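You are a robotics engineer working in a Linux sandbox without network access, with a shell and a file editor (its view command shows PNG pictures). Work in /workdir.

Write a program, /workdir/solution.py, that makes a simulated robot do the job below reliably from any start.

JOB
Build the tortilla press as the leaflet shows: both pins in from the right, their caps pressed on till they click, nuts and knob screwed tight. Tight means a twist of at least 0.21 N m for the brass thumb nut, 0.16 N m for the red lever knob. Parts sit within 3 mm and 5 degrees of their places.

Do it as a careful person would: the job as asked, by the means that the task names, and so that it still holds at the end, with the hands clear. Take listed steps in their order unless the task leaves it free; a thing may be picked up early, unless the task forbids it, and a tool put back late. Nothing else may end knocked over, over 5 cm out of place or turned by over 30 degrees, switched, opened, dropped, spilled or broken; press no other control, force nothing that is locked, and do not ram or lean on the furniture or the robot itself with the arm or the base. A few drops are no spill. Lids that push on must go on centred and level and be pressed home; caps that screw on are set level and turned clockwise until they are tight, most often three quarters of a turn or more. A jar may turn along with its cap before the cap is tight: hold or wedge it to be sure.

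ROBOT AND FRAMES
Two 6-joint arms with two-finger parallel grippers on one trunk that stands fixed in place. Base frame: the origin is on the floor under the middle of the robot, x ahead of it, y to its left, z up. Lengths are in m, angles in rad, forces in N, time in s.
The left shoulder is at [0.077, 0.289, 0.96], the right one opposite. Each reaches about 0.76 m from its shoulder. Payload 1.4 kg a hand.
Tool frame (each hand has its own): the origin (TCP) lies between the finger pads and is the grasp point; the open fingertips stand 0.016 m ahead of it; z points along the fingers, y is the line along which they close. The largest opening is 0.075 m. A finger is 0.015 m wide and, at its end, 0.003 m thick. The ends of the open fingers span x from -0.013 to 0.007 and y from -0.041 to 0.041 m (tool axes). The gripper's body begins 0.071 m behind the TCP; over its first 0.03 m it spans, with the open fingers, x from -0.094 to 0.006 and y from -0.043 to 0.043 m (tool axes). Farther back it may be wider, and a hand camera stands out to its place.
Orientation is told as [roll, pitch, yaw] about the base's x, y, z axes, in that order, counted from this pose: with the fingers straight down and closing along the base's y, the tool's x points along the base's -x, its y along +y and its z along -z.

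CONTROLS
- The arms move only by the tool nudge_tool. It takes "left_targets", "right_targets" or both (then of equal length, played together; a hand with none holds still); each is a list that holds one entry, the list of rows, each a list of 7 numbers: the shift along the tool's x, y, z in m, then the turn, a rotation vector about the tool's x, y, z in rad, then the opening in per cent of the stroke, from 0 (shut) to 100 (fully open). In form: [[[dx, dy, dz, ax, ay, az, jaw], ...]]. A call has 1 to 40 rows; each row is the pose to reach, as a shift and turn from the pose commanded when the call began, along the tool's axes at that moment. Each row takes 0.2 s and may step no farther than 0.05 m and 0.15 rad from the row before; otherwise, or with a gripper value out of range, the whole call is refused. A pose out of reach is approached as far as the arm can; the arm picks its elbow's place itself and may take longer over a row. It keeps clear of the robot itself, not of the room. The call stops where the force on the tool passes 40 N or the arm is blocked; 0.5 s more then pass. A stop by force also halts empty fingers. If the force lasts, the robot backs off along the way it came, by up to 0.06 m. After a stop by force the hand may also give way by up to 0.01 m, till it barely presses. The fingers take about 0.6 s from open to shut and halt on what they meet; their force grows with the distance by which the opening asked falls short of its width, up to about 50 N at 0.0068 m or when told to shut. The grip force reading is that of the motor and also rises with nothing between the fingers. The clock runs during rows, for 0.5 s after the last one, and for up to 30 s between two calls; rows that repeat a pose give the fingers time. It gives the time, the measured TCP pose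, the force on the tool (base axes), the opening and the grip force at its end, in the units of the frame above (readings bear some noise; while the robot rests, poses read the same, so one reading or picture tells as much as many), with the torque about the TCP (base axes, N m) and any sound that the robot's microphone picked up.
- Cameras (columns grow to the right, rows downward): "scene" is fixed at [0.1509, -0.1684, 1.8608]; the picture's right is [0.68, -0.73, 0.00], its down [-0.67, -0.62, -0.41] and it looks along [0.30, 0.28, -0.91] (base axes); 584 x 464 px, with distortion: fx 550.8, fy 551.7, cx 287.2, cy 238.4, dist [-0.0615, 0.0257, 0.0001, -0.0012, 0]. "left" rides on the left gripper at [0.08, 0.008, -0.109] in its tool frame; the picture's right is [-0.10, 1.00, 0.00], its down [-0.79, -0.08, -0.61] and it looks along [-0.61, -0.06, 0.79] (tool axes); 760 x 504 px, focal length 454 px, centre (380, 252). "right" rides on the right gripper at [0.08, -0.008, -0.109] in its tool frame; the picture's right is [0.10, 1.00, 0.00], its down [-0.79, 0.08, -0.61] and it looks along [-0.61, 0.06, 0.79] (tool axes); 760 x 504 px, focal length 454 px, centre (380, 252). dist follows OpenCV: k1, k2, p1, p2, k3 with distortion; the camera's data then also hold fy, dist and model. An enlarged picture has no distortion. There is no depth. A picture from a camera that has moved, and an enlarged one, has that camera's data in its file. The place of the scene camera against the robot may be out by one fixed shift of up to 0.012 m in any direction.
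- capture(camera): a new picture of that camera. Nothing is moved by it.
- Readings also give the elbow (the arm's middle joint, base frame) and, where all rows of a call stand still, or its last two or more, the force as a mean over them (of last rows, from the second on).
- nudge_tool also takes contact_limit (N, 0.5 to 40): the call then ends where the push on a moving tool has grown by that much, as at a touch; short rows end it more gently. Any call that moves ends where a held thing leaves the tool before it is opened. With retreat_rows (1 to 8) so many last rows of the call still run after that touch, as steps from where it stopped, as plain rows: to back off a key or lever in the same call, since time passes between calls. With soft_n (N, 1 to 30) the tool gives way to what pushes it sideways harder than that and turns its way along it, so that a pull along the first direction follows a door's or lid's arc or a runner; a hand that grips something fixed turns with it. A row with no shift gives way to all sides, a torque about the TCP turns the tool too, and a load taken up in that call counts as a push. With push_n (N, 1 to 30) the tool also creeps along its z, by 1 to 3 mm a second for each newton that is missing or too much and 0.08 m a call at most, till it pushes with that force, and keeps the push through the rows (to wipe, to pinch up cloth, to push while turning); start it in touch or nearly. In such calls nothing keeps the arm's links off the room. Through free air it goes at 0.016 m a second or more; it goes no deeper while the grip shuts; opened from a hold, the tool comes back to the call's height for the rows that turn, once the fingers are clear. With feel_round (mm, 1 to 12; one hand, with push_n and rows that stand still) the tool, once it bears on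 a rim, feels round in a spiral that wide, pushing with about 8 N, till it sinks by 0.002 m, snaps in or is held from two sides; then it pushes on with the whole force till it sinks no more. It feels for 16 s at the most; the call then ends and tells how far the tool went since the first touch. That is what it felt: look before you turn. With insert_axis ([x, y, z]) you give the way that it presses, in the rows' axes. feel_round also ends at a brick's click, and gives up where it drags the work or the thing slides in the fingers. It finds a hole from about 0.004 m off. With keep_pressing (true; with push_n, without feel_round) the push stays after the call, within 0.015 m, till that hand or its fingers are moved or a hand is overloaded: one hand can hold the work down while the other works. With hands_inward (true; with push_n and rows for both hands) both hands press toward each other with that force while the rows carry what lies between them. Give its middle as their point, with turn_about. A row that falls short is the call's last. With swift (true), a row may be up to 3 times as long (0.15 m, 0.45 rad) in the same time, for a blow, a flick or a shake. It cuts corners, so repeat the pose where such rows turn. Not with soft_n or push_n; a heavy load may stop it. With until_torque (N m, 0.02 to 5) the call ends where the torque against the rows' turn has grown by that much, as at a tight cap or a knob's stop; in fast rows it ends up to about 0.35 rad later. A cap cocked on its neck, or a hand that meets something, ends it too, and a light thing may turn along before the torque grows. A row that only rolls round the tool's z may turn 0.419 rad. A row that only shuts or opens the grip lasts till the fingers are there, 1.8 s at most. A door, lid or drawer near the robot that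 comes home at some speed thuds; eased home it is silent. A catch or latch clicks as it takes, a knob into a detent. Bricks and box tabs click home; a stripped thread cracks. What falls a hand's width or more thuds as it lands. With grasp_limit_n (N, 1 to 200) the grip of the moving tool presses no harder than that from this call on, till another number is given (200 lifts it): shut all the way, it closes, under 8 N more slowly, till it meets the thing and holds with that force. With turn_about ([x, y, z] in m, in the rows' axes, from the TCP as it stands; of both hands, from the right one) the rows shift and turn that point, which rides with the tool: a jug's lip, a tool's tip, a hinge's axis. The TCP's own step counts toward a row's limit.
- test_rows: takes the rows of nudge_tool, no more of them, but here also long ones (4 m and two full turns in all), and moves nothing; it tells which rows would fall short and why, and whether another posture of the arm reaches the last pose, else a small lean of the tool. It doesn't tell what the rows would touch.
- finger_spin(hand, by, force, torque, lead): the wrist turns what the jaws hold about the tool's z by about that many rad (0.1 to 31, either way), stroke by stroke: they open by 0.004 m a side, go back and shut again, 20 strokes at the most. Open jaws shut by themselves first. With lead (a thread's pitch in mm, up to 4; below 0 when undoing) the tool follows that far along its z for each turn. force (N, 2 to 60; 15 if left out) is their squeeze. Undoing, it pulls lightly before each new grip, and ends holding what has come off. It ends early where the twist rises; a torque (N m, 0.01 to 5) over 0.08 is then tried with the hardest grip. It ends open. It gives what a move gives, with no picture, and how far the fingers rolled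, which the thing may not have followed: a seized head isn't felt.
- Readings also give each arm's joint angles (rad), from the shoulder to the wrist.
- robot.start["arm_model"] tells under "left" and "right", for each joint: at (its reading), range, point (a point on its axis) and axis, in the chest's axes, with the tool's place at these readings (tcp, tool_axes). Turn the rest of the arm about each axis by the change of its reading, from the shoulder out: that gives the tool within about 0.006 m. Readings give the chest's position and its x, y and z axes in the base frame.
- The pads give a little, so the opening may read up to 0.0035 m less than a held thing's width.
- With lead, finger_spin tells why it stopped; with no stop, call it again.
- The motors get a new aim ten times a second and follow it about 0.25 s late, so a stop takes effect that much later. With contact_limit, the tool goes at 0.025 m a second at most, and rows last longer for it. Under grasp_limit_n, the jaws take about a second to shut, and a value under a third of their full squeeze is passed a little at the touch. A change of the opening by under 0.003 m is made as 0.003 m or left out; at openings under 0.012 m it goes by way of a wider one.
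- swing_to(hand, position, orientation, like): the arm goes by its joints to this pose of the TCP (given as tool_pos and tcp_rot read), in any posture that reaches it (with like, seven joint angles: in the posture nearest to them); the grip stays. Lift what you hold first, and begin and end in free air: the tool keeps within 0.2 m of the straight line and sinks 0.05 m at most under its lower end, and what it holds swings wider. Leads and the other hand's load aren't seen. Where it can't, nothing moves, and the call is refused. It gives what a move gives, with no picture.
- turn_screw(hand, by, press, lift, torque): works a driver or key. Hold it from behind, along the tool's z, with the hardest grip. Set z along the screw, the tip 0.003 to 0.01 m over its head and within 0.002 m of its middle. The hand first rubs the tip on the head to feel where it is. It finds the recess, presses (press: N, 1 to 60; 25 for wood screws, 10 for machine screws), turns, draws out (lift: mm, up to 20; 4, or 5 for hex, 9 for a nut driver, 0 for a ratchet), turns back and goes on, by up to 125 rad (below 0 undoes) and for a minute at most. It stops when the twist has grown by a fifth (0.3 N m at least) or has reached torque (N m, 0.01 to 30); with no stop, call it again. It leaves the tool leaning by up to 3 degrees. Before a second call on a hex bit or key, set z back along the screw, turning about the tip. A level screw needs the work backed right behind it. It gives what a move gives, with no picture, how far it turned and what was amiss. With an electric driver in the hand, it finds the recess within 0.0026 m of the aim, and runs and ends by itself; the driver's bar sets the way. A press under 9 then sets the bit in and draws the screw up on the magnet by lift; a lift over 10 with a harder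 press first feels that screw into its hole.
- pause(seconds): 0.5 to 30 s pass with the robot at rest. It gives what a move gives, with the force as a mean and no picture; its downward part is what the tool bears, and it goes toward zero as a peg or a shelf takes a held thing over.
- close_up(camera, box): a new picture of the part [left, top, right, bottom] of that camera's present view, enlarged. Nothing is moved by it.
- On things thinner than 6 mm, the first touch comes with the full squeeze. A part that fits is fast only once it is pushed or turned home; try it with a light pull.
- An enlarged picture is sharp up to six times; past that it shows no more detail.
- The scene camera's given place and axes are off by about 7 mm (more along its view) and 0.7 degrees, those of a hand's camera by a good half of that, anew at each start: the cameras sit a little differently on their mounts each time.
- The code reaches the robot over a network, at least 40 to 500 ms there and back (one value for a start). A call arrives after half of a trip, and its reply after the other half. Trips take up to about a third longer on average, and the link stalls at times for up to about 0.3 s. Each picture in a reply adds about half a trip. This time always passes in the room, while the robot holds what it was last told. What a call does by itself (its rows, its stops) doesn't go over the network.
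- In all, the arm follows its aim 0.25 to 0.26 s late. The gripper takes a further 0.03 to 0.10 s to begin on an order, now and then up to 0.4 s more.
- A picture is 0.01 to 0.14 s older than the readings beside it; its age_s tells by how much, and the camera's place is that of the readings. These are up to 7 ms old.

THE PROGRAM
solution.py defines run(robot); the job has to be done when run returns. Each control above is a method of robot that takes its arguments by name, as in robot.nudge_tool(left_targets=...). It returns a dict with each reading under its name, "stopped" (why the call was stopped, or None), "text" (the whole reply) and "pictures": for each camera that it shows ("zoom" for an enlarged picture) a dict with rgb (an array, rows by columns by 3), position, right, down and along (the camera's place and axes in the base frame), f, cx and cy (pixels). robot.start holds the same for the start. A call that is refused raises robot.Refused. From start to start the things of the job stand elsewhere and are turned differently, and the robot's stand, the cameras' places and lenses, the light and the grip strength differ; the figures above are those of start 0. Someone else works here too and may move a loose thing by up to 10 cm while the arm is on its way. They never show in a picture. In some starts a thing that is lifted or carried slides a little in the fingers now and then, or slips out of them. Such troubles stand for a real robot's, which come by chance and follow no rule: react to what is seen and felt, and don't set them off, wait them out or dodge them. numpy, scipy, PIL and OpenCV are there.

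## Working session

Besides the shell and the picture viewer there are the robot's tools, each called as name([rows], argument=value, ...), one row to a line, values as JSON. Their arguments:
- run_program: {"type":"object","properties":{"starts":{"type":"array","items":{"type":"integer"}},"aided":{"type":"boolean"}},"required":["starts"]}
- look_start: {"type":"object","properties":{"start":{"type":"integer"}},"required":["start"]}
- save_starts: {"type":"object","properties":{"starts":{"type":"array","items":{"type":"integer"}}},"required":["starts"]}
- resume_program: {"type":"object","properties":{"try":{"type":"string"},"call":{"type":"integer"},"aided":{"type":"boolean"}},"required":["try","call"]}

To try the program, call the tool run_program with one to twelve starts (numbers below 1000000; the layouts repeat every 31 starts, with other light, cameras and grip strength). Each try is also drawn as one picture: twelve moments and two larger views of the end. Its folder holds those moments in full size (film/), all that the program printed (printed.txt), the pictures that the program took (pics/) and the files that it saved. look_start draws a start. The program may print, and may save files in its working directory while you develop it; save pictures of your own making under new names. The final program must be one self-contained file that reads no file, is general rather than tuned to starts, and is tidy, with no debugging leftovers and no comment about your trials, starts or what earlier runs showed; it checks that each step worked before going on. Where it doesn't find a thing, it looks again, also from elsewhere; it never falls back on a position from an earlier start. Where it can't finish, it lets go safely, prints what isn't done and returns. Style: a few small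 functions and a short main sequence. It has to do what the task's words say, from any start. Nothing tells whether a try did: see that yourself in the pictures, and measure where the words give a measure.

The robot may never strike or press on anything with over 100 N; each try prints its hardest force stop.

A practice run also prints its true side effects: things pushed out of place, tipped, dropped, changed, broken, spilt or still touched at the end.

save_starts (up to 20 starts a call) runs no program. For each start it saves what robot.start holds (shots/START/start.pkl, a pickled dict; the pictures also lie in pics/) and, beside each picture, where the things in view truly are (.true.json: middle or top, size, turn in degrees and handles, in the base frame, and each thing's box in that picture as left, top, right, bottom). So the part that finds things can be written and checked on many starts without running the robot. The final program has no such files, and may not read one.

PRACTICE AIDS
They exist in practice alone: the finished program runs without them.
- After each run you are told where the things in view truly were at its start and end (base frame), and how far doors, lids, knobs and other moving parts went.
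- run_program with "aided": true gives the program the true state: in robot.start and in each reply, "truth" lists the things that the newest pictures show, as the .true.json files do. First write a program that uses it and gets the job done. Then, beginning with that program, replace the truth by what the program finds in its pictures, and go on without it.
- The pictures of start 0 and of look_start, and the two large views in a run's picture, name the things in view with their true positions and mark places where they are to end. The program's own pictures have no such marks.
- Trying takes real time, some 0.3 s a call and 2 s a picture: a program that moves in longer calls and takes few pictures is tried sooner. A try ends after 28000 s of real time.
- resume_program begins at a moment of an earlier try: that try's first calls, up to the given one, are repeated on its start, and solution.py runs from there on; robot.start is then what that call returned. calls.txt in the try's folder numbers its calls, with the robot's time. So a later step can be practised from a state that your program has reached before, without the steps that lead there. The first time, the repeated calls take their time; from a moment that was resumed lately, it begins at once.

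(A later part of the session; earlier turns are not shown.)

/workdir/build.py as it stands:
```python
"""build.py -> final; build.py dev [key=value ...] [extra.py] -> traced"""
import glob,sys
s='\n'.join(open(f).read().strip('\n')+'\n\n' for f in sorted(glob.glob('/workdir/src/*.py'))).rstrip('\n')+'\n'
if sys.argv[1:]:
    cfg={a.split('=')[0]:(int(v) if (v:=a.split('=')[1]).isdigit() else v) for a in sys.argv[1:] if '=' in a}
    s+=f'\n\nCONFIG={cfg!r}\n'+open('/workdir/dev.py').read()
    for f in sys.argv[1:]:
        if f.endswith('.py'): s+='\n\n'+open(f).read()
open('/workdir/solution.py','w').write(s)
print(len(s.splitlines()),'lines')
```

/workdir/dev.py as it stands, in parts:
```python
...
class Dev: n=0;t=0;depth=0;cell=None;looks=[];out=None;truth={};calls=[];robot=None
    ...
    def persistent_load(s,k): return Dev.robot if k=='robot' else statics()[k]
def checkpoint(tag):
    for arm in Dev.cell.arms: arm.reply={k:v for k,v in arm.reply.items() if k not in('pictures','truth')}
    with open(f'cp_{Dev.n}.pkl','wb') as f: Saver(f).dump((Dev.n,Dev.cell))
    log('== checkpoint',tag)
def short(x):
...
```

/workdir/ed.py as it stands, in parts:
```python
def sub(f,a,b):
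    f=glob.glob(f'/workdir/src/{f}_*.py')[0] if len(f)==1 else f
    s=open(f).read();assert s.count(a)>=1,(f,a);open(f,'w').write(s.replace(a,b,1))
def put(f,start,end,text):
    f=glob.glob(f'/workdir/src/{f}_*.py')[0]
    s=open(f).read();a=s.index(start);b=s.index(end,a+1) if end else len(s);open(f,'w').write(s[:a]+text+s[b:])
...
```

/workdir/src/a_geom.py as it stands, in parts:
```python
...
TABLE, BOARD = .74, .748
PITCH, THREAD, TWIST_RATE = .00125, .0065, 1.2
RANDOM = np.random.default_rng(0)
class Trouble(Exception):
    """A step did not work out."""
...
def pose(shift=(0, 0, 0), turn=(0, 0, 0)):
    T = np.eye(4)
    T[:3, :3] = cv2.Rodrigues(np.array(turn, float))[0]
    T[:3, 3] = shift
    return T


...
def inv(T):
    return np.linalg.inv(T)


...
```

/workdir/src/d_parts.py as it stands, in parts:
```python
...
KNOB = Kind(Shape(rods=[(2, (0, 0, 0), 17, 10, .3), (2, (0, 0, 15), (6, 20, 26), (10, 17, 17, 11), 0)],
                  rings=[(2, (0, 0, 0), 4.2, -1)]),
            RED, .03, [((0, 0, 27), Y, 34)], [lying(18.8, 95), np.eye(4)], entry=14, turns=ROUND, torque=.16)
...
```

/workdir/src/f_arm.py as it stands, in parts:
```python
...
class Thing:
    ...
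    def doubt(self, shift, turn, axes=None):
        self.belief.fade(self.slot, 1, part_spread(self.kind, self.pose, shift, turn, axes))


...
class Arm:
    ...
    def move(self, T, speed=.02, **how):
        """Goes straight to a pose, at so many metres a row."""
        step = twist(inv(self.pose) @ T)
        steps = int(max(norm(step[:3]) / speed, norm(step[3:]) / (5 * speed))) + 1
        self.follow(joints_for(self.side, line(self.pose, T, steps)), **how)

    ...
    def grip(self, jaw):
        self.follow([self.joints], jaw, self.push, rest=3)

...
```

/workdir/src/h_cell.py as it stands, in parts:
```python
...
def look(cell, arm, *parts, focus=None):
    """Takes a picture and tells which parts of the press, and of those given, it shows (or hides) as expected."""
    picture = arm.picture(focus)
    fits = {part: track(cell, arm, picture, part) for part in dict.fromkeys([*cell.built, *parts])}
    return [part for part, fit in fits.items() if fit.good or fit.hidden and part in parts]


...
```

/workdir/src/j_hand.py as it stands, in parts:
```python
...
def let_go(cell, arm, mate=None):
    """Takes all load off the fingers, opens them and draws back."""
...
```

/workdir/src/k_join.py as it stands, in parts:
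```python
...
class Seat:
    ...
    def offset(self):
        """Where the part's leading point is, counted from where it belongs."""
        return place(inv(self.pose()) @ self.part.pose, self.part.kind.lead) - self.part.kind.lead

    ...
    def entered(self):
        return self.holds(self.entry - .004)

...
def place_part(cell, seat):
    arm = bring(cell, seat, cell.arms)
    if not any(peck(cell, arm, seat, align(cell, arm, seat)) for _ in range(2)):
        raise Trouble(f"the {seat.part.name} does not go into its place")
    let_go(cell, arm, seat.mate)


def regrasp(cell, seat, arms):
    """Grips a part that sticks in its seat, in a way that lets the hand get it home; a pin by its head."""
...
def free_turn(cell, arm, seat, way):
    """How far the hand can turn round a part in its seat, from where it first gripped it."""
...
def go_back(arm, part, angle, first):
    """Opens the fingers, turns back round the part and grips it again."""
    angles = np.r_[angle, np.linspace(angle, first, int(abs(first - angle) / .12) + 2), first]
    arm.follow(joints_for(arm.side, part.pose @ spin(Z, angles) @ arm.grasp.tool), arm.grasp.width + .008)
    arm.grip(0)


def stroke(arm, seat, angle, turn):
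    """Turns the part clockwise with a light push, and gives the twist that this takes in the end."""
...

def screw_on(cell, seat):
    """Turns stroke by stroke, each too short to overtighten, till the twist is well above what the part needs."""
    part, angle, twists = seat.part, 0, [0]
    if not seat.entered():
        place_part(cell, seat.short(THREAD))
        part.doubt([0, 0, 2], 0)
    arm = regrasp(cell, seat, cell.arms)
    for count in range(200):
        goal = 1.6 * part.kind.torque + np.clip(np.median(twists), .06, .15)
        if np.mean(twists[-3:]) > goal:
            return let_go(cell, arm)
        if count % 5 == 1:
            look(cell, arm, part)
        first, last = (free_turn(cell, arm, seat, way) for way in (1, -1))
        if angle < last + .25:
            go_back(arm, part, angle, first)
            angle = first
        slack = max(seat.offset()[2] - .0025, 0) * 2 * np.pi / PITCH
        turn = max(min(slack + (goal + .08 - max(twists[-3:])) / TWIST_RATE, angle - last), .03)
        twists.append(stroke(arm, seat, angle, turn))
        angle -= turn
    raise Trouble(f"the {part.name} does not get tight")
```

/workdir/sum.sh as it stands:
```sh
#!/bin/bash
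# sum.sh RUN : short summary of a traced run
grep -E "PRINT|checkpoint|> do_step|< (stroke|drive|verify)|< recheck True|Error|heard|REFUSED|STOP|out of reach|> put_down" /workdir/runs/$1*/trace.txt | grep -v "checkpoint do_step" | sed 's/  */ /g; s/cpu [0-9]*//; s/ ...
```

```bash
cd /workdir; cut -c1-400 runs/027_start4/trace.txt
```

```text
   0    0.0 [[0.0005, 0.0005, -0.0, 0.0549, 0.0032, 0.0586, 0.0], [0.0006, 0.0006, -0.0002, 0.1119, 0.0048, 0.1165, 0.0], [0.0006, 0.0006, -0.0002, 0.1119, 0.0048, 0.1165, 0.0], [0.0006, 0.0006, -0.0002, 0.1119, 0.0048, 0.1165, 0.0], [0.0006, 0.0006, -0.0002, 0.1119, 0.0048, 0.1165, 0.0]]
   1 2343.9 . nudge l 4  w32.4 g56.3 F[0.73, -2.52, 2.1] T[0.02, 0.02, 0.55] 
   2 2345.3 . nudge l 4  w32.4 g55.9 F[1.42, -4.17, 2.42] T[0.1, 0.04, 0.86] 
   3 2346.8 . nudge l 4  w32.2 g55.8 F[1.36, -3.57, 1.5] T[0.06, 0.04, 0.78] 
   4 2348.3 . nudge l 4  w32.4 g55.8 F[0.56, -5.08, 1.17] T[0.1, -0.01, 1.26] 
   5 2349.8 . nudge l 4  w32.0 g56.4 F[3.55, -3.84, 0.15] T[-0.09, 0.01, 0.64] 
   6 2351.2 . nudge l 4  w31.5 g56.1 F[0.61, -2.56, -1.27] T[-0.08, -0.07, 0.6] 
   7 2352.7 . nudge l 4  w31.3 g55.7 F[0.28, -2.69, -0.44] T[0.01, -0.02, 0.66] 
   8 2354.2 . nudge l 4  w31.1 g56.1 F[2.75, -4.14, -0.46] T[0.06, 0.02, 0.79] 
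   9 2355.7 . nudge l 4  w30.8 g55.3 F[2.66, -5.06, -0.21] T[0.17, 0.05, 1.1] 
  10 2357.1 . nudge l 4  w30.6 g56.2 F[0.52, -3.78, -0.75] T[-0.03, -0.04, 0.84] 
```

```bash
cd /workdir; cat ed.py; cat tplan.py; cat tp.sh; cat src/c_shape.py | sed -n 1,144p
```

```text
def sub(f,a,b):
    f=glob.glob(f'/workdir/src/{f}_*.py')[0] if len(f)==1 else f
    s=open(f).read();assert s.count(a)>=1,(f,a);open(f,'w').write(s.replace(a,b,1))
def put(f,start,end,text):
    f=glob.glob(f'/workdir/src/{f}_*.py')[0]
    s=open(f).read();a=s.index(start);b=s.index(end,a+1) if end else len(s);open(f,'w').write(s[:a]+text+s[b:])
import glob
from tpaint import *
import sys,time
NAMES={'press base':['base'],'pressing plate':['plate'],'pressure block':['block'],'lever fork':['fork'],'press lever':['lever'],'long pin':['long pin'],'short pin':['short pin'],'red pin cap':['first cap','second cap'],'brass thumb nut':['first nut','second nut'],'red lever knob':['knob']}
class Fake: pass
def make(s):
    r=Fake();r.start=pickle.load(open(f'shots/{s}/start.pkl','rb'));cell=Cell(r);left={k:list(v) for k,v in NAMES.items()}
    for t in truth(s):
        if left.get(t['name']):
            k,P=from_truth(t)
            if not k.is_round and 0: pass
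            cell.parts[left[t['name']].pop(0)].attach(None,P)
    cell.origin=np.r_[cell.base.middle[:2],TABLE];cell.floor=BOARD
    return cell
ALL=[("plate", "base", pose([0, 0, .0303]), 4),("long pin", "base", across(95, -85, 42.1), 6),("first cap","long pin",cap_seat(LONG_PIN),25),
 ("block", "plate", pose([.0261, 0, .0398]), 20),("fork", "base", pose([-.11, 0, .0303]), 10),("first nut","base",pose([-.11,.068,.0423]),3),("second nut","base",pose([-.11,-.068,.0423]),3),
 ("lever", "fork", pose([0, 0, .0742]), 4),("short pin", "fork", across(0, -30, 75.5), 6),("second cap","short pin",cap_seat(SHORT_PIN),25),("knob","lever",pose([.2287,0,.0121]),3)]
def desc(st,g):
    like=st.best_like(g);q=st.q[g,like,-2];T=tool_pose(st.arm.side,q)
    return f"{np.degrees(np.arccos(min(1,-T[2,2]))):.0f}"+(f"/{room(q):.2f}" if room(q)<.25 else "")
if __name__=='__main__':
  for s in map(int,sys.argv[1:]):
    cell=make(s);out=[];t0=time.time()
    for name,mate,local,force in ALL:
        part=cell.parts[name];seat=Seat(part,cell.parts[mate],local,force)
        if not part.known: out.append(name+' ?');continue
        arms=cell.arms
        if part.kind is CAP: arms=[cell.arms[int(cell.base.pose[1,1]<0)]]
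        txt=name[:1]+name[-3:]+':'
        try:
            stations=seat.stations(cell,arms,part.kind.entry+.02);jobs=[(part,stations)]
            if part.kind is CAP: jobs=[(seat.mate,Seat(seat.mate,seat.mate,np.eye(4),25).stations(cell,[cell.other(arms[0])],0))]+jobs
            for pp,ss in jobs:
              blocking,passage=in_the_way(cell,pp,ss)
              for o in blocking:
                a,b,g=plan_fetch(cell,o,places_aside(cell,o,passage))
                txt+=f"[{o.name} {a.arm.side[0].upper()}{desc(a,g)}>{desc(b,g)} {(place(inv(cell.base.pose),b.poses[-1][:3,3])*1000).round()}]"
                cell.spots.append(spot_under(o));o.attach(None,b.poses[-1])
            for k in range(3):
                goals=stations()
                a,b,g=plan_fetch(cell,part,goals)
                txt+=f"{a.arm.side[0].upper()}{desc(a,g)}>{desc(b,g)} "
                if part.cradled: cell.cradles.append((CRADLES[part.kind],part.pose))
                elif underside(part.kind,part.pose)<BOARD+.01 and abs(part.pose[2,2])>.995: cell.spots.append(spot_under(part))
                part.cradled=False
                if b in goals: break
                part.attach(None,b.poses[-1])
        except Trouble as e: txt+='FAIL '+str(e)[:9]
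        out.append(txt)
        part.attach(seat.mate,seat.pose());cell.built.append(part)
        if part.kind is CAP:
            pin=seat.mate;st=Station(cell.other(arms[0]),pin.kind,[pin.pose],cell.obstacles(pin),BOARD+.003,force=25)
            p,_,g=best_plan([(0,[[st]])]);out[-1]+='brace '+(desc(st,g[0]) if g else 'FAIL')
    print(s,f'{time.time()-t0:.0f}s',' | '.join(out))
export OMP_NUM_THREADS=1; python tplan.py 0 1 2 3 4 5 6 7 > /tmp/o1 2>&1 & python tplan.py 8 9 10 11 12 13 14 15 > /tmp/o2 2>&1; wait; cat /tmp/o1 /tmp/o2

# ---------------------------------------------------------------- shapes, their outlines and what they hide

class Shape:
    """Boxes (low, high, bevel), rods (axis, end, lengths, radii, bevel), other convex solids (corners),
    rims of holes or drawn rings (axis, middle, radius, facing) and plain edges (from, to), all in mm."""

    def __init__(self, boxes=(), rods=(), hulls=(), rings=(), edges=(), grain=8):
        solids = [list(product(*zip(low, high))) for low, high, _ in boxes]
        solids += [rod_corners(*rod[:4]) for rod in rods] + list(hulls)
        solids = [ConvexHull(np.array(corners) * MM) for corners in solids]
        self.solids = [solid.points for solid in solids]
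        self.planes = [np.unique(solid.equations.round(7), axis=0) for solid in solids]
        self.slack = [(.3 * part[-1] + .3) * MM for part in (*boxes, *rods)] + [-MM] * len(hulls)
        self.corners = np.concatenate(self.solids + [np.array(ends) * MM for ends in edges])
        self.middle = (self.corners.min(0) + self.corners.max(0)) / 2
        self.radius = norm(self.corners - self.middle).max()
        self.skin = np.concatenate([surface(solid, grain * MM) for solid in solids] or [self.corners])
        rows = [row for box in boxes for row in box_edges(*box)] + [row for rod in rods for row in rod_edges(*rod)]
        rows += [circle(k, middle, r, [facing, 0], [facing, 0]) for k, middle, r, facing in rings]
        rows += [flank(*np.array(ends), 0, 0, 1) for ends in edges]
        if rows:
            self.at, self.along, self.n1, self.n2, self.bevel, self.flank = map(np.concatenate, zip(*rows))
            self.weight = np.concatenate([np.full(len(row[0]), len(row[0]) ** -.7) for row in rows])

    def outline(self, eye):
        """Points, directions and weights of the edges that show to the eye; short edges tell the most."""
        view = unit(eye - self.at)
        faces = (dot(self.n1, view) > .04).astype(int) + (dot(self.n2, view) > .04)
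        across, out = unit(np.cross(self.along, view)), unit(self.n1 + self.n2)
        way = np.where(faces == 2, out, across * np.sign(dot(across, out)))
        keep = (faces == 1) | (faces == 2) & (abs(dot(self.n1, self.n2) - .75) > .249)
        toward, (slope, rest) = np.cross(across, self.along), np.split(self.n1[:, :2], 2, axis=1)
        share = -slope * dot(self.along, view) / (dot(toward, view) + 1e-9)
        rim = slope * self.along + share * toward + np.sqrt(abs(rest ** 2 - share ** 2)) * self.flank * across
        keep = np.where(self.flank, abs(share) < rest, keep)[:, 0]
        at, along = self.at + np.where(self.flank, rim, way) * self.bevel, np.where(self.flank, np.cross(rim, view), self.along)
        return at[keep], along[keep], self.weight[keep]

    def hides(self, points, eye):
        """Which of the points lie behind this shape."""
        hidden = np.zeros(len(points), bool)
        for planes, slack in zip(self.planes, self.slack):
            a = planes[:, :3] @ points.T + planes[:, 3:] + slack
            b = planes[:, :3] @ eye[:, None] + planes[:, 3:] + slack
            t = a / (a - b + 1e-12)
            hidden |= np.where(a > b, t, 0).max(0, initial=0) < np.where(a < b, t, 1).min(0, initial=1)
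        return hidden

    def distance(self, points):
        """About how far each point lies outside the shape."""
        return np.min([(planes[:, :3] @ points.T + planes[:, 3:]).max(0) for planes in self.planes], axis=0)


def surface(solid, step):
    points = []
    for corners in solid.points[solid.simplices]:
        n = int(norm(corners - np.roll(corners, 1, 0)).max() / step * 1.5) + 1
        shares = np.array([(i, j, n - i - j) for i in range(n + 1) for j in range(n + 1 - i)]) / n
        points.append(shares @ corners)
    points = np.concatenate([solid.points, *points])
    return points[np.unique(np.round(points / step), axis=0, return_index=True)[1]]


def rod_corners(k, end, lengths, radii):
    profile = np.outer(np.r_[0, lengths], np.eye(3)[k]) + np.outer(radii, np.eye(3)[k - 1])
    return place(spin(np.eye(3)[k], np.arange(16) * np.pi / 8), profile).reshape(-1, 3) + end


def stations(low, high, step=3):
    n = max(3, round((high - low) / step))
    return low + (np.arange(n) + .5) * (high - low) / n


def edge_row(at, along, n1, n2, bevel, side=0):
    """Points on the axis of an edge's rounding, and the faces that meet there."""
    vectors = [np.broadcast_to(v, at.shape) for v in (along, n1, n2)]
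    return [at * MM, *vectors, np.ones((len(at), 1)) * bevel * MM, np.full((len(at), 1), side)]


def flank(a, b, first, last, side):
    """One side of the outline of a cone between two points, with its first and last radius."""
    slope, rest = normal = unit(np.array([first - last, norm(b - a)]))
    shares = stations(0, norm(b - a) / rest, 1.5)[:, None] * rest / norm(b - a)
    radii = (first + (last - first) * shares) / rest
    return edge_row(a + (b - a) * shares - unit(b - a) * slope * radii, unit(b - a), [*normal, 0], X, radii, side)


def box_edges(low, high, bevel):
    ends = np.array([low, high], float) + [[bevel], [-bevel]]
    for k, a, b in np.ndindex(3, 2, 2):
        along, u, v = np.roll(np.eye(3), -k, axis=0)
        at = np.outer(stations(*ends[:, k]), along) + ends[a] * u + ends[b] * v
        yield edge_row(at, along, u * (2 * a - 1), v * (2 * b - 1), bevel)


def circle(k, middle, r, first, second, bevel=0):
    """A round edge between two faces, whose normals are given along the axis and away from it."""
    axis, u, v = np.roll(np.eye(3), -k, axis=0)
    angles = stations(0, 2 * np.pi, min(3 / r, .2))
    radial = np.outer(np.cos(angles), u) + np.outer(np.sin(angles), v)
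    n1, n2 = (along * axis + away * radial for along, away in (first, second))
    return edge_row(middle + radial * r - (n1 + n2) / (1 + dot(n1, n2)) * bevel, np.cross(axis, radial), n1, n2, bevel)


def rod_edges(k, end, lengths, radii, bevel):
    lengths, radii = np.broadcast_arrays(np.r_[0, lengths], radii)
    middles = end + np.outer(lengths, np.eye(3)[k])
    normals = unit(np.r_[[[-1, 0]], np.c_[-np.diff(radii), np.diff(lengths)], [[1, 0]]])
    return ([circle(k, *corner, bevel) for corner in zip(middles, radii, normals, normals[1:])]
            + [flank(*cone, side) for cone in zip(middles, middles[1:], radii, radii[1:]) for side in BOTH])


def finger(s):
    tip, waist, root = ([(6.5, 0, z), (6.5, s * thick, z), (front, 0, z), (front, s * thick / 2, z)]
                        for z, front, thick in ((15, -5.5, 1.9), (-13.5, -30, 6.5), (-52, -65, 22)))
    shape = Shape(hulls=[tip + waist, waist + root, list(product((-96, 7), (0, s * 22), (-72, -52)))], grain=6)
    shape.skin = shape.skin[RANDOM.random(len(shape.skin)) < .035 / norm(shape.skin - TIP * Z + 1e-9) - .1]
    return shape


def finger_edges(s):
    back = [(6.36, s * 1.89, 13), (6.52, s * 6.46, -13.46), (6.88, s * 22.13, -51.69)]
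    return Shape(edges=[back[:2], back[1:], [(-6.12, s * -.85, 13.07), (-51.03, s * 1.78, -36.92)]])


TIP = .015
FINGER, FINGER_EDGES = ({s: make(s) for s in BOTH} for make in (finger, finger_edges))
PALM = Shape([((-96, -48, -90), (7, 48, -71), 0)], [(2, (-44, 0, -200), 112, 31, 0)], grain=18)
LENS = Shape([((64, -24, -126), (96, 24, -93), 0)], grain=14,
             hulls=[[*product((-20,), (-12, 12), (-175, -135)), *product((80,), (-18, 18), (-130, -108))]])
LIMBS = {1: Shape(rods=[(2, (20, 0, -30), 335, 48, 0), (1, (20, -70, 264), 140, 48, 0)], grain=35),
         2: Shape(hulls=[[*rod_corners(0, (-20, 0, 264), 40, 46), *rod_corners(0, (265, 0, 324), 40, 42)]], grain=35),
         3: Shape([((230, -42, 215), (305, 42, 360), 0)], [(0, (300, 0, 255), 55, 36, 0)], grain=30)}


def hand_solids(T, width):
    return [(LENS, T), (PALM, T)] + [(FINGER[s], T @ pose(s * width / 2 * Y)) for s in BOTH]


def arm_solids(side, q, width):
    chain = links(side, q)
    return hand_solids(chain[5] @ TOOL, width) + [(shape, chain[j]) for j, shape in LIMBS.items()]
```

```bash
cd /workdir; cat > /tmp/e.py <<'E'
import sys;sys.path.insert(0,'/workdir')
from ed import *
put('k','def screw_on(',None,'''def tighten(cell, arm, seat, angle, twists, pace):
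    """Turns stroke by stroke, in short ones once the twist rises, till that is well above what the part needs."""
    part, need = seat.part, seat.part.kind.torque
    for count in range(200):
        idle = np.clip(np.median(twists), .06, .15)
        if count > 1 and np.mean(twists[-2:]) > idle + 1.6 * need or count > 9 and np.mean(twists[-10:]) > idle + 1.15 * need:
            return angle
        if count % 5 == 1:
            look(cell, arm, part)
        first, last = (free_turn(cell, arm, seat, way) for way in (1, -1))
        if angle < last + .25 or not count and len(twists) > 1:
            go_back(arm, part, angle, first)
            angle = first
        slack = max(seat.offset()[2] - .0025, 0) * 2 * np.pi / PITCH
        turn = max(min(slack + (.06 if max(twists[-2:]) > idle + .07 else pace), angle - last), .03)
        twists.append(stroke(arm, seat, angle, turn))
        angle -= turn
    raise Trouble(f"the {part.name} does not get tight")


def centre_lever(cell, arm):
    """Swings the lever by its knob to the middle of its play."""
    for _ in range(2):
        aside = (inv(cell.base.pose) @ arm.pose @ inv(arm.grasp.tool))[1, 3]
        arm.move(pose(-aside * cell.base.pose[:3, 1]) @ arm.pose)


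def screw_on(cell, seat):
    """Sets a part on its thread and tightens it, then tries its tightness with a new grip."""
    if not seat.entered():
        place_part(cell, seat.short(THREAD))
        seat.part.doubt([0, 0, 2], 0)
    arm, angle, twists = regrasp(cell, seat, cell.arms), 0, [0]
    for pace in (.25, .1):
        angle = tighten(cell, arm, seat, angle, twists, pace)
    if seat.part.kind is KNOB:
        look(cell, arm, seat.part)
        centre_lever(cell, arm)
    let_go(cell, arm)
''')
sub('a','PITCH, THREAD, TWIST_RATE = .00125, .0065, 1.2','PITCH, THREAD = .00125, .0065')
sub('/workdir/dev.py',"def checkpoint(tag):\n","def checkpoint(tag):\n    if not Dev.cell: return\n")
E
python /tmp/e.py; python build.py dev
```

```text
1970 lines
```

run_program(starts=[4,3,5,10], aided=true)

```text
start 4: the program ran to its end; ended at 2556 s after 1235 calls; force stops 4, the hardest at 51 N; side effects: press pivot cap is still touched; picture: runs/028_start4/film.png
truly, at the start (base frame, m): press base middle [0.449, 0.118, 0.772], turned -94.0 degrees; pressing plate middle [0.494, 0.352, 0.774], turned -91.0 degrees; pressure block middle [0.336, 0.36, 0.759], turned 8.0 degrees; lever fork middle [0.587, -0.125, 0.795], turned -90.0 degrees; press lever middle [0.454, 0.493, 0.768], turned -91.0 degrees; long pin middle [0.465, -0.131, 0.764], turned 0.0 degrees; short pin middle [0.405, -0.071, 0.764], turned 0.0 degrees; red pin cap middle [0.404, -0.16, 0.757], turned 180.0 degrees; red pin cap middle [0.404, -0.215, 0.757], turned 180.0 degrees; brass thumb nut middle [0.306, -0.034, 0.758], turned -144.0 degrees; brass thumb nut middle [0.331, -0.094, 0.758], turned -147.0 degrees; red lever knob middle [0.327, -0.205, 0.765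], turned 45.0 degrees; blue prep board middle [0.451, 0.398, 0.744], turned -91.0 degrees; black prep board middle [0.45, -0.13, 0.752], turned -90.0 degrees
truly, at the end (base frame, m): press base middle [0.43, 0.286, 0.772], turned -98.0 degrees; pressing plate middle [0.451, 0.285, 0.796], turned -99.0 degrees; pressure block middle [0.465, 0.283, 0.821], turned -99.0 degrees; lever fork middle [0.329, 0.301, 0.817], turned -98.0 degrees; press lever middle [0.446, 0.284, 0.852], turned -98.0 degrees; long pin middle [0.532, 0.27, 0.781], turned 171.0 degrees; short pin middle [0.328, 0.299, 0.845], turned -3.0 degrees; red pin cap middle [0.547, 0.368, 0.781], turned 171.0 degrees; red pin cap middle [0.334, 0.342, 0.844], turned 26.0 degrees; brass thumb nut middle [0.32, 0.234, 0.792], turned 143.0 degrees; brass thumb nut middle [0.339, 0.368, 0.792], turned 153.0 degrees; red lever knob middle [0.328, -0.207, 0.765], turned -24.0 degrees; blue prep board middle [0.451, 0.512, 0.744], turned -99.0 degrees; red peg middle [0.36, -0.715, 0.748], turned -6.0 degrees; green peg middle [0.365, -0.77, 0.748], turned 5.0 degrees; striped tortilla cloth middle [0.627, 0.664, 0.756], its own corners [[0.736, 0.621, 0.745], [0.685, 0.702, 0.747], [0.576, 0.644, 0.743], [0.661, 0.652, 0.763]], 19% lying open
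long pin: the long pin is not home
lever: the lever sits badly in the fingers
lever: the lever sits badly in the fingers
lever: the lever sits badly in the fingers
lever: the lever sits badly in the fingers
second cap: the second cap is not home
second cap: the left arm was stopped
second cap: the left arm was stopped
second cap: the left arm was stopped
second cap: the left arm was stopped
second cap: the second cap sits badly in the fingers
Stopped: the second cap could not be fitted. Not done: second cap, knob
calls 1235 time 2554.4 cpu 236

start 3: the program ran to its end; ended at 3160 s after 1408 calls; force stops 0; side effects: none; picture: runs/028_start3/film.png
truly, at the start (base frame, m): press base middle [0.459, 0.066, 0.772], turned -97.0 degrees; pressing plate middle [0.443, 0.267, 0.774], turned -88.0 degrees; pressure block middle [0.3, 0.293, 0.759], turned 123.0 degrees; lever fork middle [0.555, -0.17, 0.795], turned -90.0 degrees; press lever middle [0.508, 0.506, 0.765], turned -104.0 degrees; long pin middle [0.466, -0.181, 0.764], turned 0.0 degrees; short pin middle [0.405, -0.121, 0.764], turned 0.0 degrees; red pin cap middle [0.404, -0.21, 0.757], turned 180.0 degrees; red pin cap middle [0.404, -0.265, 0.757], turned 180.0 degrees; brass thumb nut middle [0.312, -0.079, 0.758], turned 32.0 degrees; brass thumb nut middle [0.357, -0.188, 0.758], turned -21.0 degrees; red lever knob middle [0.317, -0.241, 0.765], turned 167.0 degrees; blue prep board middle [0.43, 0.342, 0.744], turned -88.0 degrees; red peg middle [0.36, -0.765, 0.748], turned -6.0 degrees; black prep board middle [0.45, -0.18, 0.752], turned -90.0 degrees; green peg middle [0.365, -0.82, 0.748], turned 5.0 degrees
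truly, at the end (base frame, m): press base middle [0.453, 0.061, 0.772], turned -97.0 degrees; pressing plate middle [0.475, 0.06, 0.796], turned -97.0 degrees; pressure block middle [0.488, 0.057, 0.821], turned -97.0 degrees; lever fork middle [0.352, 0.074, 0.817], turned -97.0 degrees; press lever middle [0.47, 0.056, 0.852], turned -98.0 degrees; short pin middle [0.352, 0.072, 0.844], turned 173.0 degrees; red pin cap middle [0.358, 0.116, 0.844], turned 173.0 degrees; red pin cap middle [0.567, 0.147, 0.781], turned 173.0 degrees; brass thumb nut middle [0.344, 0.005, 0.792], turned 79.0 degrees; brass thumb nut middle [0.36, 0.141, 0.792], turned -76.0 degrees; red lever knob middle [0.578, 0.04, 0.879], turned -127.0 degrees; blue prep board middle [0.43, 0.342, 0.744], turned -88.0 degrees; red peg middle [0.36, -0.765, 0.748], turned -6.0 degrees
first nut: the left arm was stopped
first nut: the first nut slipped out of the fingers
lever: the lever sits badly in the fingers
calls 1408 time 3160.3 cpu 266

start 5: the program ran to its end; ended at 746 s after 301 calls; force stops 0; side effects: none; picture: runs/028_start5/film.png
truly, at the start (base frame, m): press base middle [0.419, 0.222, 0.772], turned -86.0 degrees; pressing plate middle [0.487, 0.445, 0.774], turned -84.0 degrees; pressure block middle [0.301, 0.431, 0.759], turned 6.0 degrees; lever fork middle [0.555, -0.02, 0.795], turned -90.0 degrees; press lever middle [0.421, 0.601, 0.768], turned -78.0 degrees; long pin middle [0.465, -0.031, 0.764], turned 0.0 degrees; short pin middle [0.405, 0.029, 0.764], turned 0.0 degrees; red pin cap middle [0.404, -0.06, 0.757], turned 180.0 degrees; red pin cap middle [0.404, -0.115, 0.757], turned 180.0 degrees; brass thumb nut middle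 [0.332, 0.074, 0.758], turned -100.0 degrees; brass thumb nut middle [0.308, 0.002, 0.758], turned 87.0 degrees; red lever knob middle [0.315, -0.08, 0.765], turned -178.0 degrees; red peg middle [0.36, -0.615, 0.748], turned -6.0 degrees; blue prep board middle [0.439, 0.485, 0.744], turned -84.0 degrees; green peg middle [0.365, -0.67, 0.748], turned 5.0 degrees; blue tin middle [0.51, -0.655, 0.765], turned 90.0 degrees
truly, at the end (base frame, m): press base middle [0.419, 0.222, 0.772], turned -86.0 degrees; pressing plate middle [0.441, 0.224, 0.796], turned -86.0 degrees; pressure block middle [0.301, 0.432, 0.759], turned 6.0 degrees; lever fork middle [0.383, 0.22, 0.857], turned -86.0 degrees; press lever middle [0.42, 0.601, 0.768], turned -78.0 degrees; long pin middle [0.47, 0.416, 0.755], turned 150.0 degrees; short pin middle [0.406, 0.029, 0.764], turned 0.0 degrees; red pin cap middle [0.405, -0.06, 0.757], turned 180.0 degrees; red pin cap middle [0.405, -0.115, 0.757], turned 180.0 degrees; brass thumb nut middle [0.332, 0.074, 0.758], turned -100.0 degrees; brass thumb nut middle [0.308, 0.002, 0.758], turned 87.0 degrees; red lever knob middle [0.315, -0.077, 0.765], turned 120.0 degrees; blue prep board middle [0.439, 0.486, 0.744], turned -84.0 degrees; red peg middle [0.36, -0.615, 0.748], turned -6.0 degrees; green peg middle [0.365, -0.67, 0.748], turned 5.0 degrees; pink peg middle [0.35, -0.725, 0.748], turned -2.0 degrees
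long pin: the long pin and the press do not show as expected
long pin: the long pin and the press do not show as expected
long pin: the long pin and the press do not show as expected
long pin: the long pin and the press do not show as expected
long pin: the long pin and the press do not show as expected
long pin: the long pin and the press do not show as expected
Stopped: the long pin could not be fitted. Not done: long pin, first cap, block, fork, first nut, second nut, lever, short pin, second cap, knob
calls 301 time 746.4 cpu 99

start 10: the program ran to its end; ended at 844 s after 404 calls; force stops 0; side effects: none; picture: runs/028_start10/film.png
truly, at the start (base frame, m): press base middle [0.417, 0.196, 0.772], turned -87.0 degrees; pressing plate middle [0.422, 0.402, 0.774], turned -92.0 degrees; pressure block middle [0.275, 0.426, 0.759], turned -15.0 degrees; lever fork middle [0.502, -0.022, 0.795], turned -111.0 degrees; press lever middle [0.388, 0.569, 0.768], turned 100.0 degrees; long pin middle [0.415, -0.081, 0.764], turned 0.0 degrees; short pin middle [0.355, -0.021, 0.764], turned 0.0 degrees; red pin cap middle [0.354, -0.11, 0.757], turned 180.0 degrees; red pin cap middle [0.354, -0.165, 0.757], turned 180.0 degrees; brass thumb nut middle [0.31, 0.061, 0.75], turned -174.0 degrees; brass thumb nut middle [0.282, -0.075, 0.758], turned -163.0 degrees; red lever knob middle [0.275, -0.186, 0.765], turned -78.0 degrees; black prep board middle [0.4, -0.08, 0.752], turned -90.0 degrees; blue prep board middle [0.38, 0.449, 0.744], turned -92.0 degrees; press leaflet middle [0.679, 0.216, 0.873], turned -90.0 degrees
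truly, at the end (base frame, m): press base middle [0.468, 0.317, 0.777], turned -103.0 degrees; pressing plate middle [0.489, 0.313, 0.801], turned -104.0 degrees; pressure block middle [0.279, 0.442, 0.759], turned -17.0 degrees; lever fork middle [0.246, 0.061, 0.793], turned -54.0 degrees; press lever middle [0.397, 0.58, 0.768], turned 97.0 degrees; short pin middle [0.345, -0.036, 0.766], turned -12.0 degrees; red pin cap middle [0.35, -0.121, 0.757], turned -179.0 degrees; red pin cap middle [0.591, 0.389, 0.789], turned 165.0 degrees; brass thumb nut middle [0.272, 0.079, 0.75], turned -168.0 degrees; red lever knob middle [0.277, -0.199, 0.765], turned -7.0 degrees; blue prep board middle [0.384, 0.461, 0.744], turned -94.0 degrees; press leaflet middle [0.735, 0.216, 0.873], turned -102.0 degrees; striped tortilla cloth middle [0.58, 0.708, 0.758], its own corners [[0.686, 0.672, 0.744], [0.635, 0.752, 0.747], [0.532, 0.681, 0.748], [0.618, 0.704, 0.762]], 19% lying open; red peg middle [0.31, -0.665, 0.748], turned -6.0 degrees; green peg middle [0.315, -0.72, 0.748], turned 5.0 degrees; blue tin middle [0.46, -0.705, 0.765], turned 90.0 degrees
first cap: the first cap is not home
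first cap: the left arm was stopped
first cap: the first cap slipped out of the fingers
first cap: the left arm was stopped
first cap: the first cap slipped out of the fingers
first cap: the left hand is held up by something
Stopped: the first cap could not be fitted. Not done: first cap, block, fork, first nut, second nut, lever, short pin, second cap, knob
calls 404 time 843.8 cpu 105
```

```bash
cd /workdir; ./sum.sh 028_start4 | head -90
```

```text
 21 68.0 > do_step plate
 56 148.6 < drive True [0.1 0.3 -0.2] turn [0.3 0.0 -0.1] 
 65 172.7 < verify [0.4 -0.1 -0.1] turn [-0.1 0.1 -0.0] 
 65 172.7 > do_step long pin
 70 195.4 < recheck True 
 72 204.7 < recheck True 
 74 212.9 < recheck True 
 112 282.0 < drive False [2.9 -2.1 93.9] turn [-0.3 -1.4 -0.8] 
 118 288.0 < drive False [2.8 -0.2 93.3] turn [-0.2 -1.2 0.0] 
 130 299.8 < drive False [1.9 -0.7 97.3] turn [-0.0 -1.0 0.1] 
 143 311.9 < drive False [1.3 0.1 98.3] turn [-0.0 -1.1 -0.1] 
 152 319.8 < drive False [2.1 -1.0 98.6] turn [-0.1 -0.8 -0.3] 
 165 331.9 < drive False [1.0 -2.8 99.2] turn [-0.1 -0.8 -0.4] 
 177 342.9 < drive False [-0.0 -0.8 99.5] turn [-0.1 -0.7 -0.3] 
 199 368.9 < drive False [2.3 -1.7 99.0] turn [-0.1 -0.8 -0.2] 
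 212 380.8 < drive False [0.8 -2.4 98.7] turn [-0.3 -1.1 -0.8] 
 225 392.7 < drive False [1.1 -0.2 99.2] turn [-0.0 -0.7 -0.5] 
 237 403.5 < drive False [3.8 -1.3 99.8] turn [-0.1 -0.6 -0.8] 
 249 414.4 < drive False [0.4 -2.4 99.7] turn [-0.2 -0.6 -0.9] 
 273 438.3 < drive True [-0.5 0.8 -0.3] turn [0.5 -0.3 0.4] 
 310 489.7 < drive True [3.4 -0.0 1.3] turn [-0.3 -0.5 -0.2] 
 318 511.3 < verify TROUBLE the long pin is not home
 318 511.3 PRINT long pin: the long pin is not home
 330 554.3 < verify [1.0 -0.2 0.1] turn [-0.1 -0.1 -0.0] 
 330 554.3 > do_step first cap
 387 664.0 < drive True [-0.1 -0.3 -0.5] turn [-0.1 0.1 -0.1] 
 398 677.1 . nudge l 3 w16.3 g55.8 F[0.3, 15.6, 3.8] T[0.26, -0.01, -0.03] heard: snap
 417 714.9 < verify [-0.3 0.4 0.8] turn [0.0 -0.0 0.0] 
 417 714.9 > do_step block
 452 783.5 < drive True [1.0 0.3 0.8] turn [-0.0 0.1 0.0] 
 461 805.3 < verify [0.7 -0.3 0.6] turn [0.0 0.0 -0.2] 
 461 805.3 > do_step fork
 514 893.9 < drive True [0.2 0.3 0.7] turn [0.2 -0.2 -0.1] 
 524 919.4 < verify [-0.4 -0.2 0.6] turn [-0.1 -0.1 -0.2] 
 524 919.4 > do_step first nut
 561 1008.8 < drive True [-0.4 0.9 0.9] turn [0.7 0.3 -0.1] 
0.05 -0.03 -0.02 0.03 0.07 -0.01 0.05 0.03 0.02 0.04 0.05 0.05 0.04 0.05 -0.01 0.05 0.04 0.02 0.01 0.05 0.02 0.03 0.01 0.02 0.01 0.04 -0.01 -0.02 0.05 0.00 0.06 0.06 0.04 0.01 0.05 0.01 0.04 0.04 0.04 0.08 0.07 0.17 0.22 0.31 0.39 0.36 0.34 0.26 0.40 0.43 0.08 0.13 -0.06 0.29 0.35 0.45 
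 692 1346.4 < verify [0.1 -0.5 -0.3] turn [0.1 0.0 -0.0] 
 692 1346.4 > do_step second nut
 726 1420.9 < drive True [-0.6 -0.1 0.4] turn [0.2 0.2 -0.2] 
0.03 -0.01 0.02 -0.02 0.05 0.04 0.06 0.01 0.04 0.05 -0.01 -0.03 -0.01 -0.04 0.02 -0.01 0.07 0.01 0.02 0.02 0.04 0.03 0.05 0.04 0.05 0.05 0.04 0.03 0.02 0.04 0.06 0.05 0.06 0.03 0.01 0.05 0.02 0.02 0.02 0.08 0.41 0.36 0.29 0.23 0.13 -0.09 0.06 0.53 0.49 0.43 0.51 
 842 1736.4 < verify [0.1 0.1 0.1] turn [0.0 0.0 -0.0] 
 842 1736.4 > do_step lever
 854 1766.4 PRINT lever: the lever sits badly in the fingers
 854 1766.4 > put_down station(left)
 888 1838.1 PRINT lever: the lever sits badly in the fingers
 888 1838.1 > put_down station(left)
 920 1910.2 PRINT lever: the lever sits badly in the fingers
 920 1910.2 > put_down station(left)
 952 1979.7 PRINT lever: the lever sits badly in the fingers
 952 1979.7 > put_down station(left)
1006 2088.6 < drive True [-0.3 -0.5 0.5] turn [-0.1 -0.1 0.2] 
1015 2114.3 < verify [-0.1 -0.2 0.5] turn [0.1 0.0 0.1] 
1015 2114.3 > do_step short pin
1067 2207.4 < drive True [-0.1 0.0 0.1] turn [0.0 -0.2 -0.1] 
1076 2233.4 < verify [0.9 0.6 0.7] turn [0.3 -0.2 0.0] 
1076 2233.4 > do_step second cap
1099 2290.4 > put_down station(right)
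1156 2403.3 < drive True [-0.3 -0.2 -0.4] turn [0.2 -0.2 0.1] 
1173 2424.3 . nudge l 3 w16.8 g56.2 F[-0.5, 22.5, 0.5] T[0.31, -0.08, -0.04] heard: snap
1196 2465.8 < verify TROUBLE the second cap is not home
1196 2465.8 PRINT second cap: the second cap is not home
1217 2527.5 > put_down station(left)
1221 2534.1 . nudge l 6 w17.0 g55.9 F[1.5, 4.0, 6.0] T[0.16, 0.0, 0.03] STOP stopped in row 6 (left hand): the force on the tool passed its 
1221 2534.1 PRINT second cap: the left arm was stopped
1221 2534.1 > put_down station(left)
1226 2543.5 . nudge l 6 w18.4 g55.9 F[-1.4, 9.6, 9.9] T[0.32, -0.1, -0.5] STOP stopped in row 5 (left hand): the force on the tool passed it
1226 2543.5 PRINT second cap: the left arm was stopped
1226 2543.5 > put_down station(left)
1229 2549.6 . nudge l 18 w21.4 g56.3 F[-1.1, 3.4, 3.3] T[0.06, -0.04, -0.51] STOP stopped in row 15 (left hand): the force on the tool passe
1229 2549.6 PRINT second cap: the left arm was stopped
1229 2549.6 > put_down station(left)
1234 2554.4 . nudge l 7 w21.2 g55.8 F[-2.0, 2.6, 4.5] T[0.28, -0.07, -0.3] STOP stopped in row 4 (left hand): the force on the tool passed i
1234 2554.4 PRINT second cap: the left arm was stopped
1234 2554.4 > put_down station(left)
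1235 2554.4 PRINT second cap: the second cap sits badly in the fingers
1235 2554.4 PRINT Stopped: the second cap could not be fitted. Not done: second cap, knob
1235 2554.4 == checkpoint end
1235 2554.4 PRINT calls 1235 time 2554.4 
```

View /workdir/runs/028_start3/film.png

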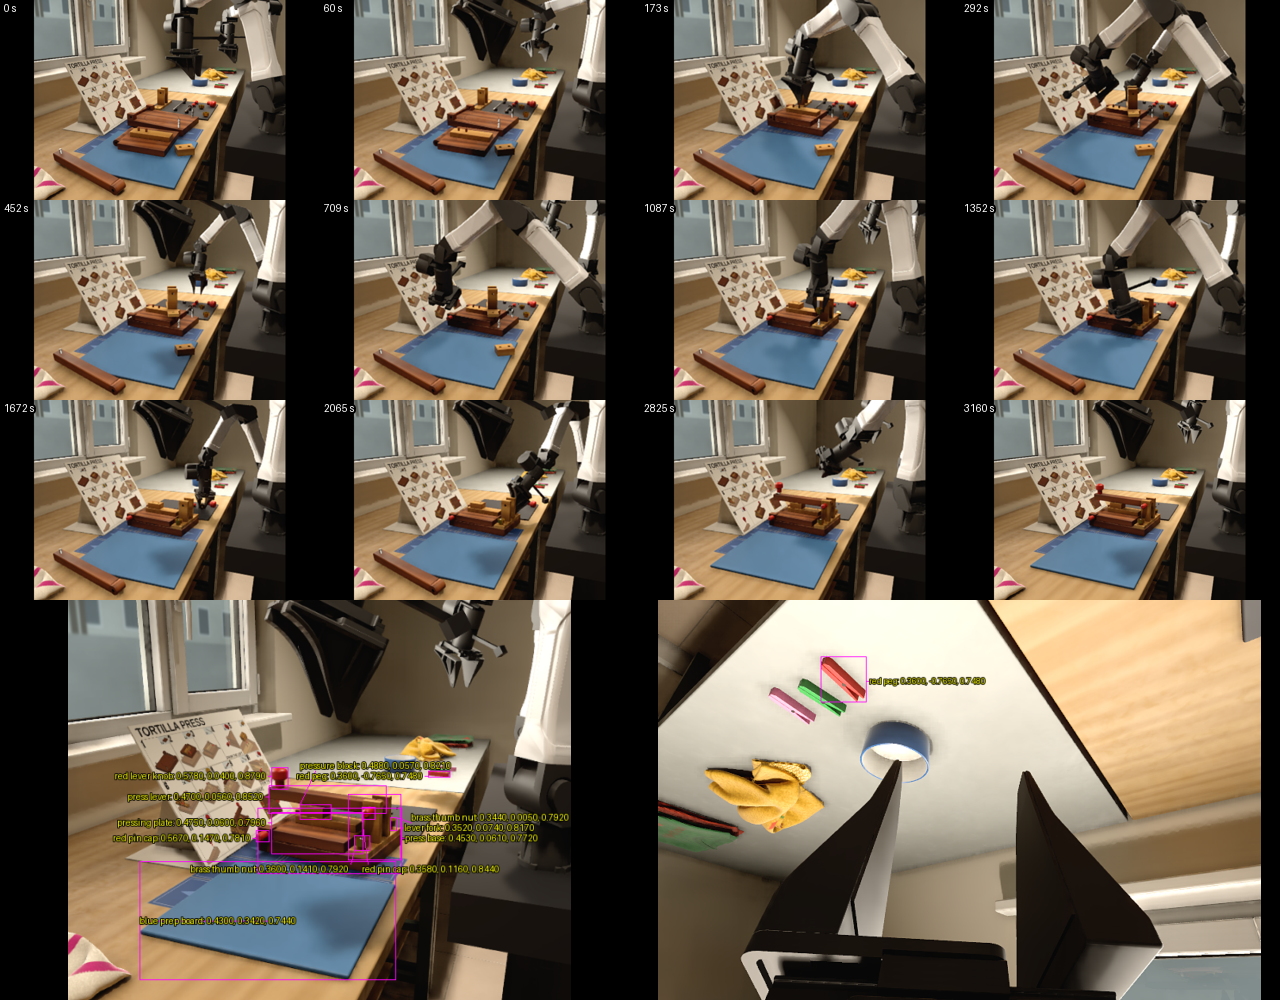

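```bash
cd /workdir; for r in 028_start4 028_start3 028_start5 028_start10; do ls -l --time-style=full-iso runs/$r/trace.txt runs/$r/film.png runs/$r/p2.jpg runs/$r/p3.jpg runs/$r/solution.py runs/$r/cp_*.pkl 2>/dev/null | awk '{print substr($7,1,8),$9}' | sort | sed 's/runs.//; s/028_start[0-9]*.//' | tr '\n' ' '; echo; done; du -sh runs; df -h /workdir | tail -1; nproc
```

```text
00:00:00 film.png 04:09:25 solution.py 04:10:45 cp_21.pkl 04:12:04 cp_65.pkl 04:18:34 cp_330.pkl 04:21:17 cp_417.pkl 04:22:48 cp_461.pkl 04:24:49 cp_524.pkl 04:34:16 cp_692.pkl 04:44:33 cp_842.pkl 04:50:25 cp_1015.pkl 04:52:15 cp_1076.pkl 04:59:26 cp_1235.pkl 04:59:26 trace.txt 
00:00:00 film.png 04:09:25 solution.py 04:10:47 cp_21.pkl 04:12:18 cp_75.pkl 04:16:06 cp_196.pkl 04:21:20 cp_349.pkl 04:23:09 cp_399.pkl 04:25:05 cp_456.pkl 04:39:17 cp_725.pkl 04:52:17 cp_955.pkl 04:54:54 cp_1037.pkl 04:57:10 cp_1097.pkl 05:02:31 cp_1216.pkl 05:13:17 cp_1408.pkl 05:13:17 trace.txt 
00:00:00 film.png 04:09:25 solution.py 04:10:43 cp_23.pkl 04:12:04 cp_64.pkl 04:20:52 cp_301.pkl 04:20:52 trace.txt 
00:00:00 film.png 04:09:25 solution.py 04:10:42 cp_21.pkl 04:12:08 cp_67.pkl 04:15:50 cp_198.pkl 04:23:30 cp_404.pkl 04:23:30 trace.txt 
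2.1G	runs
/dev/vda        252G  3.5G   78G   5% /
2
```

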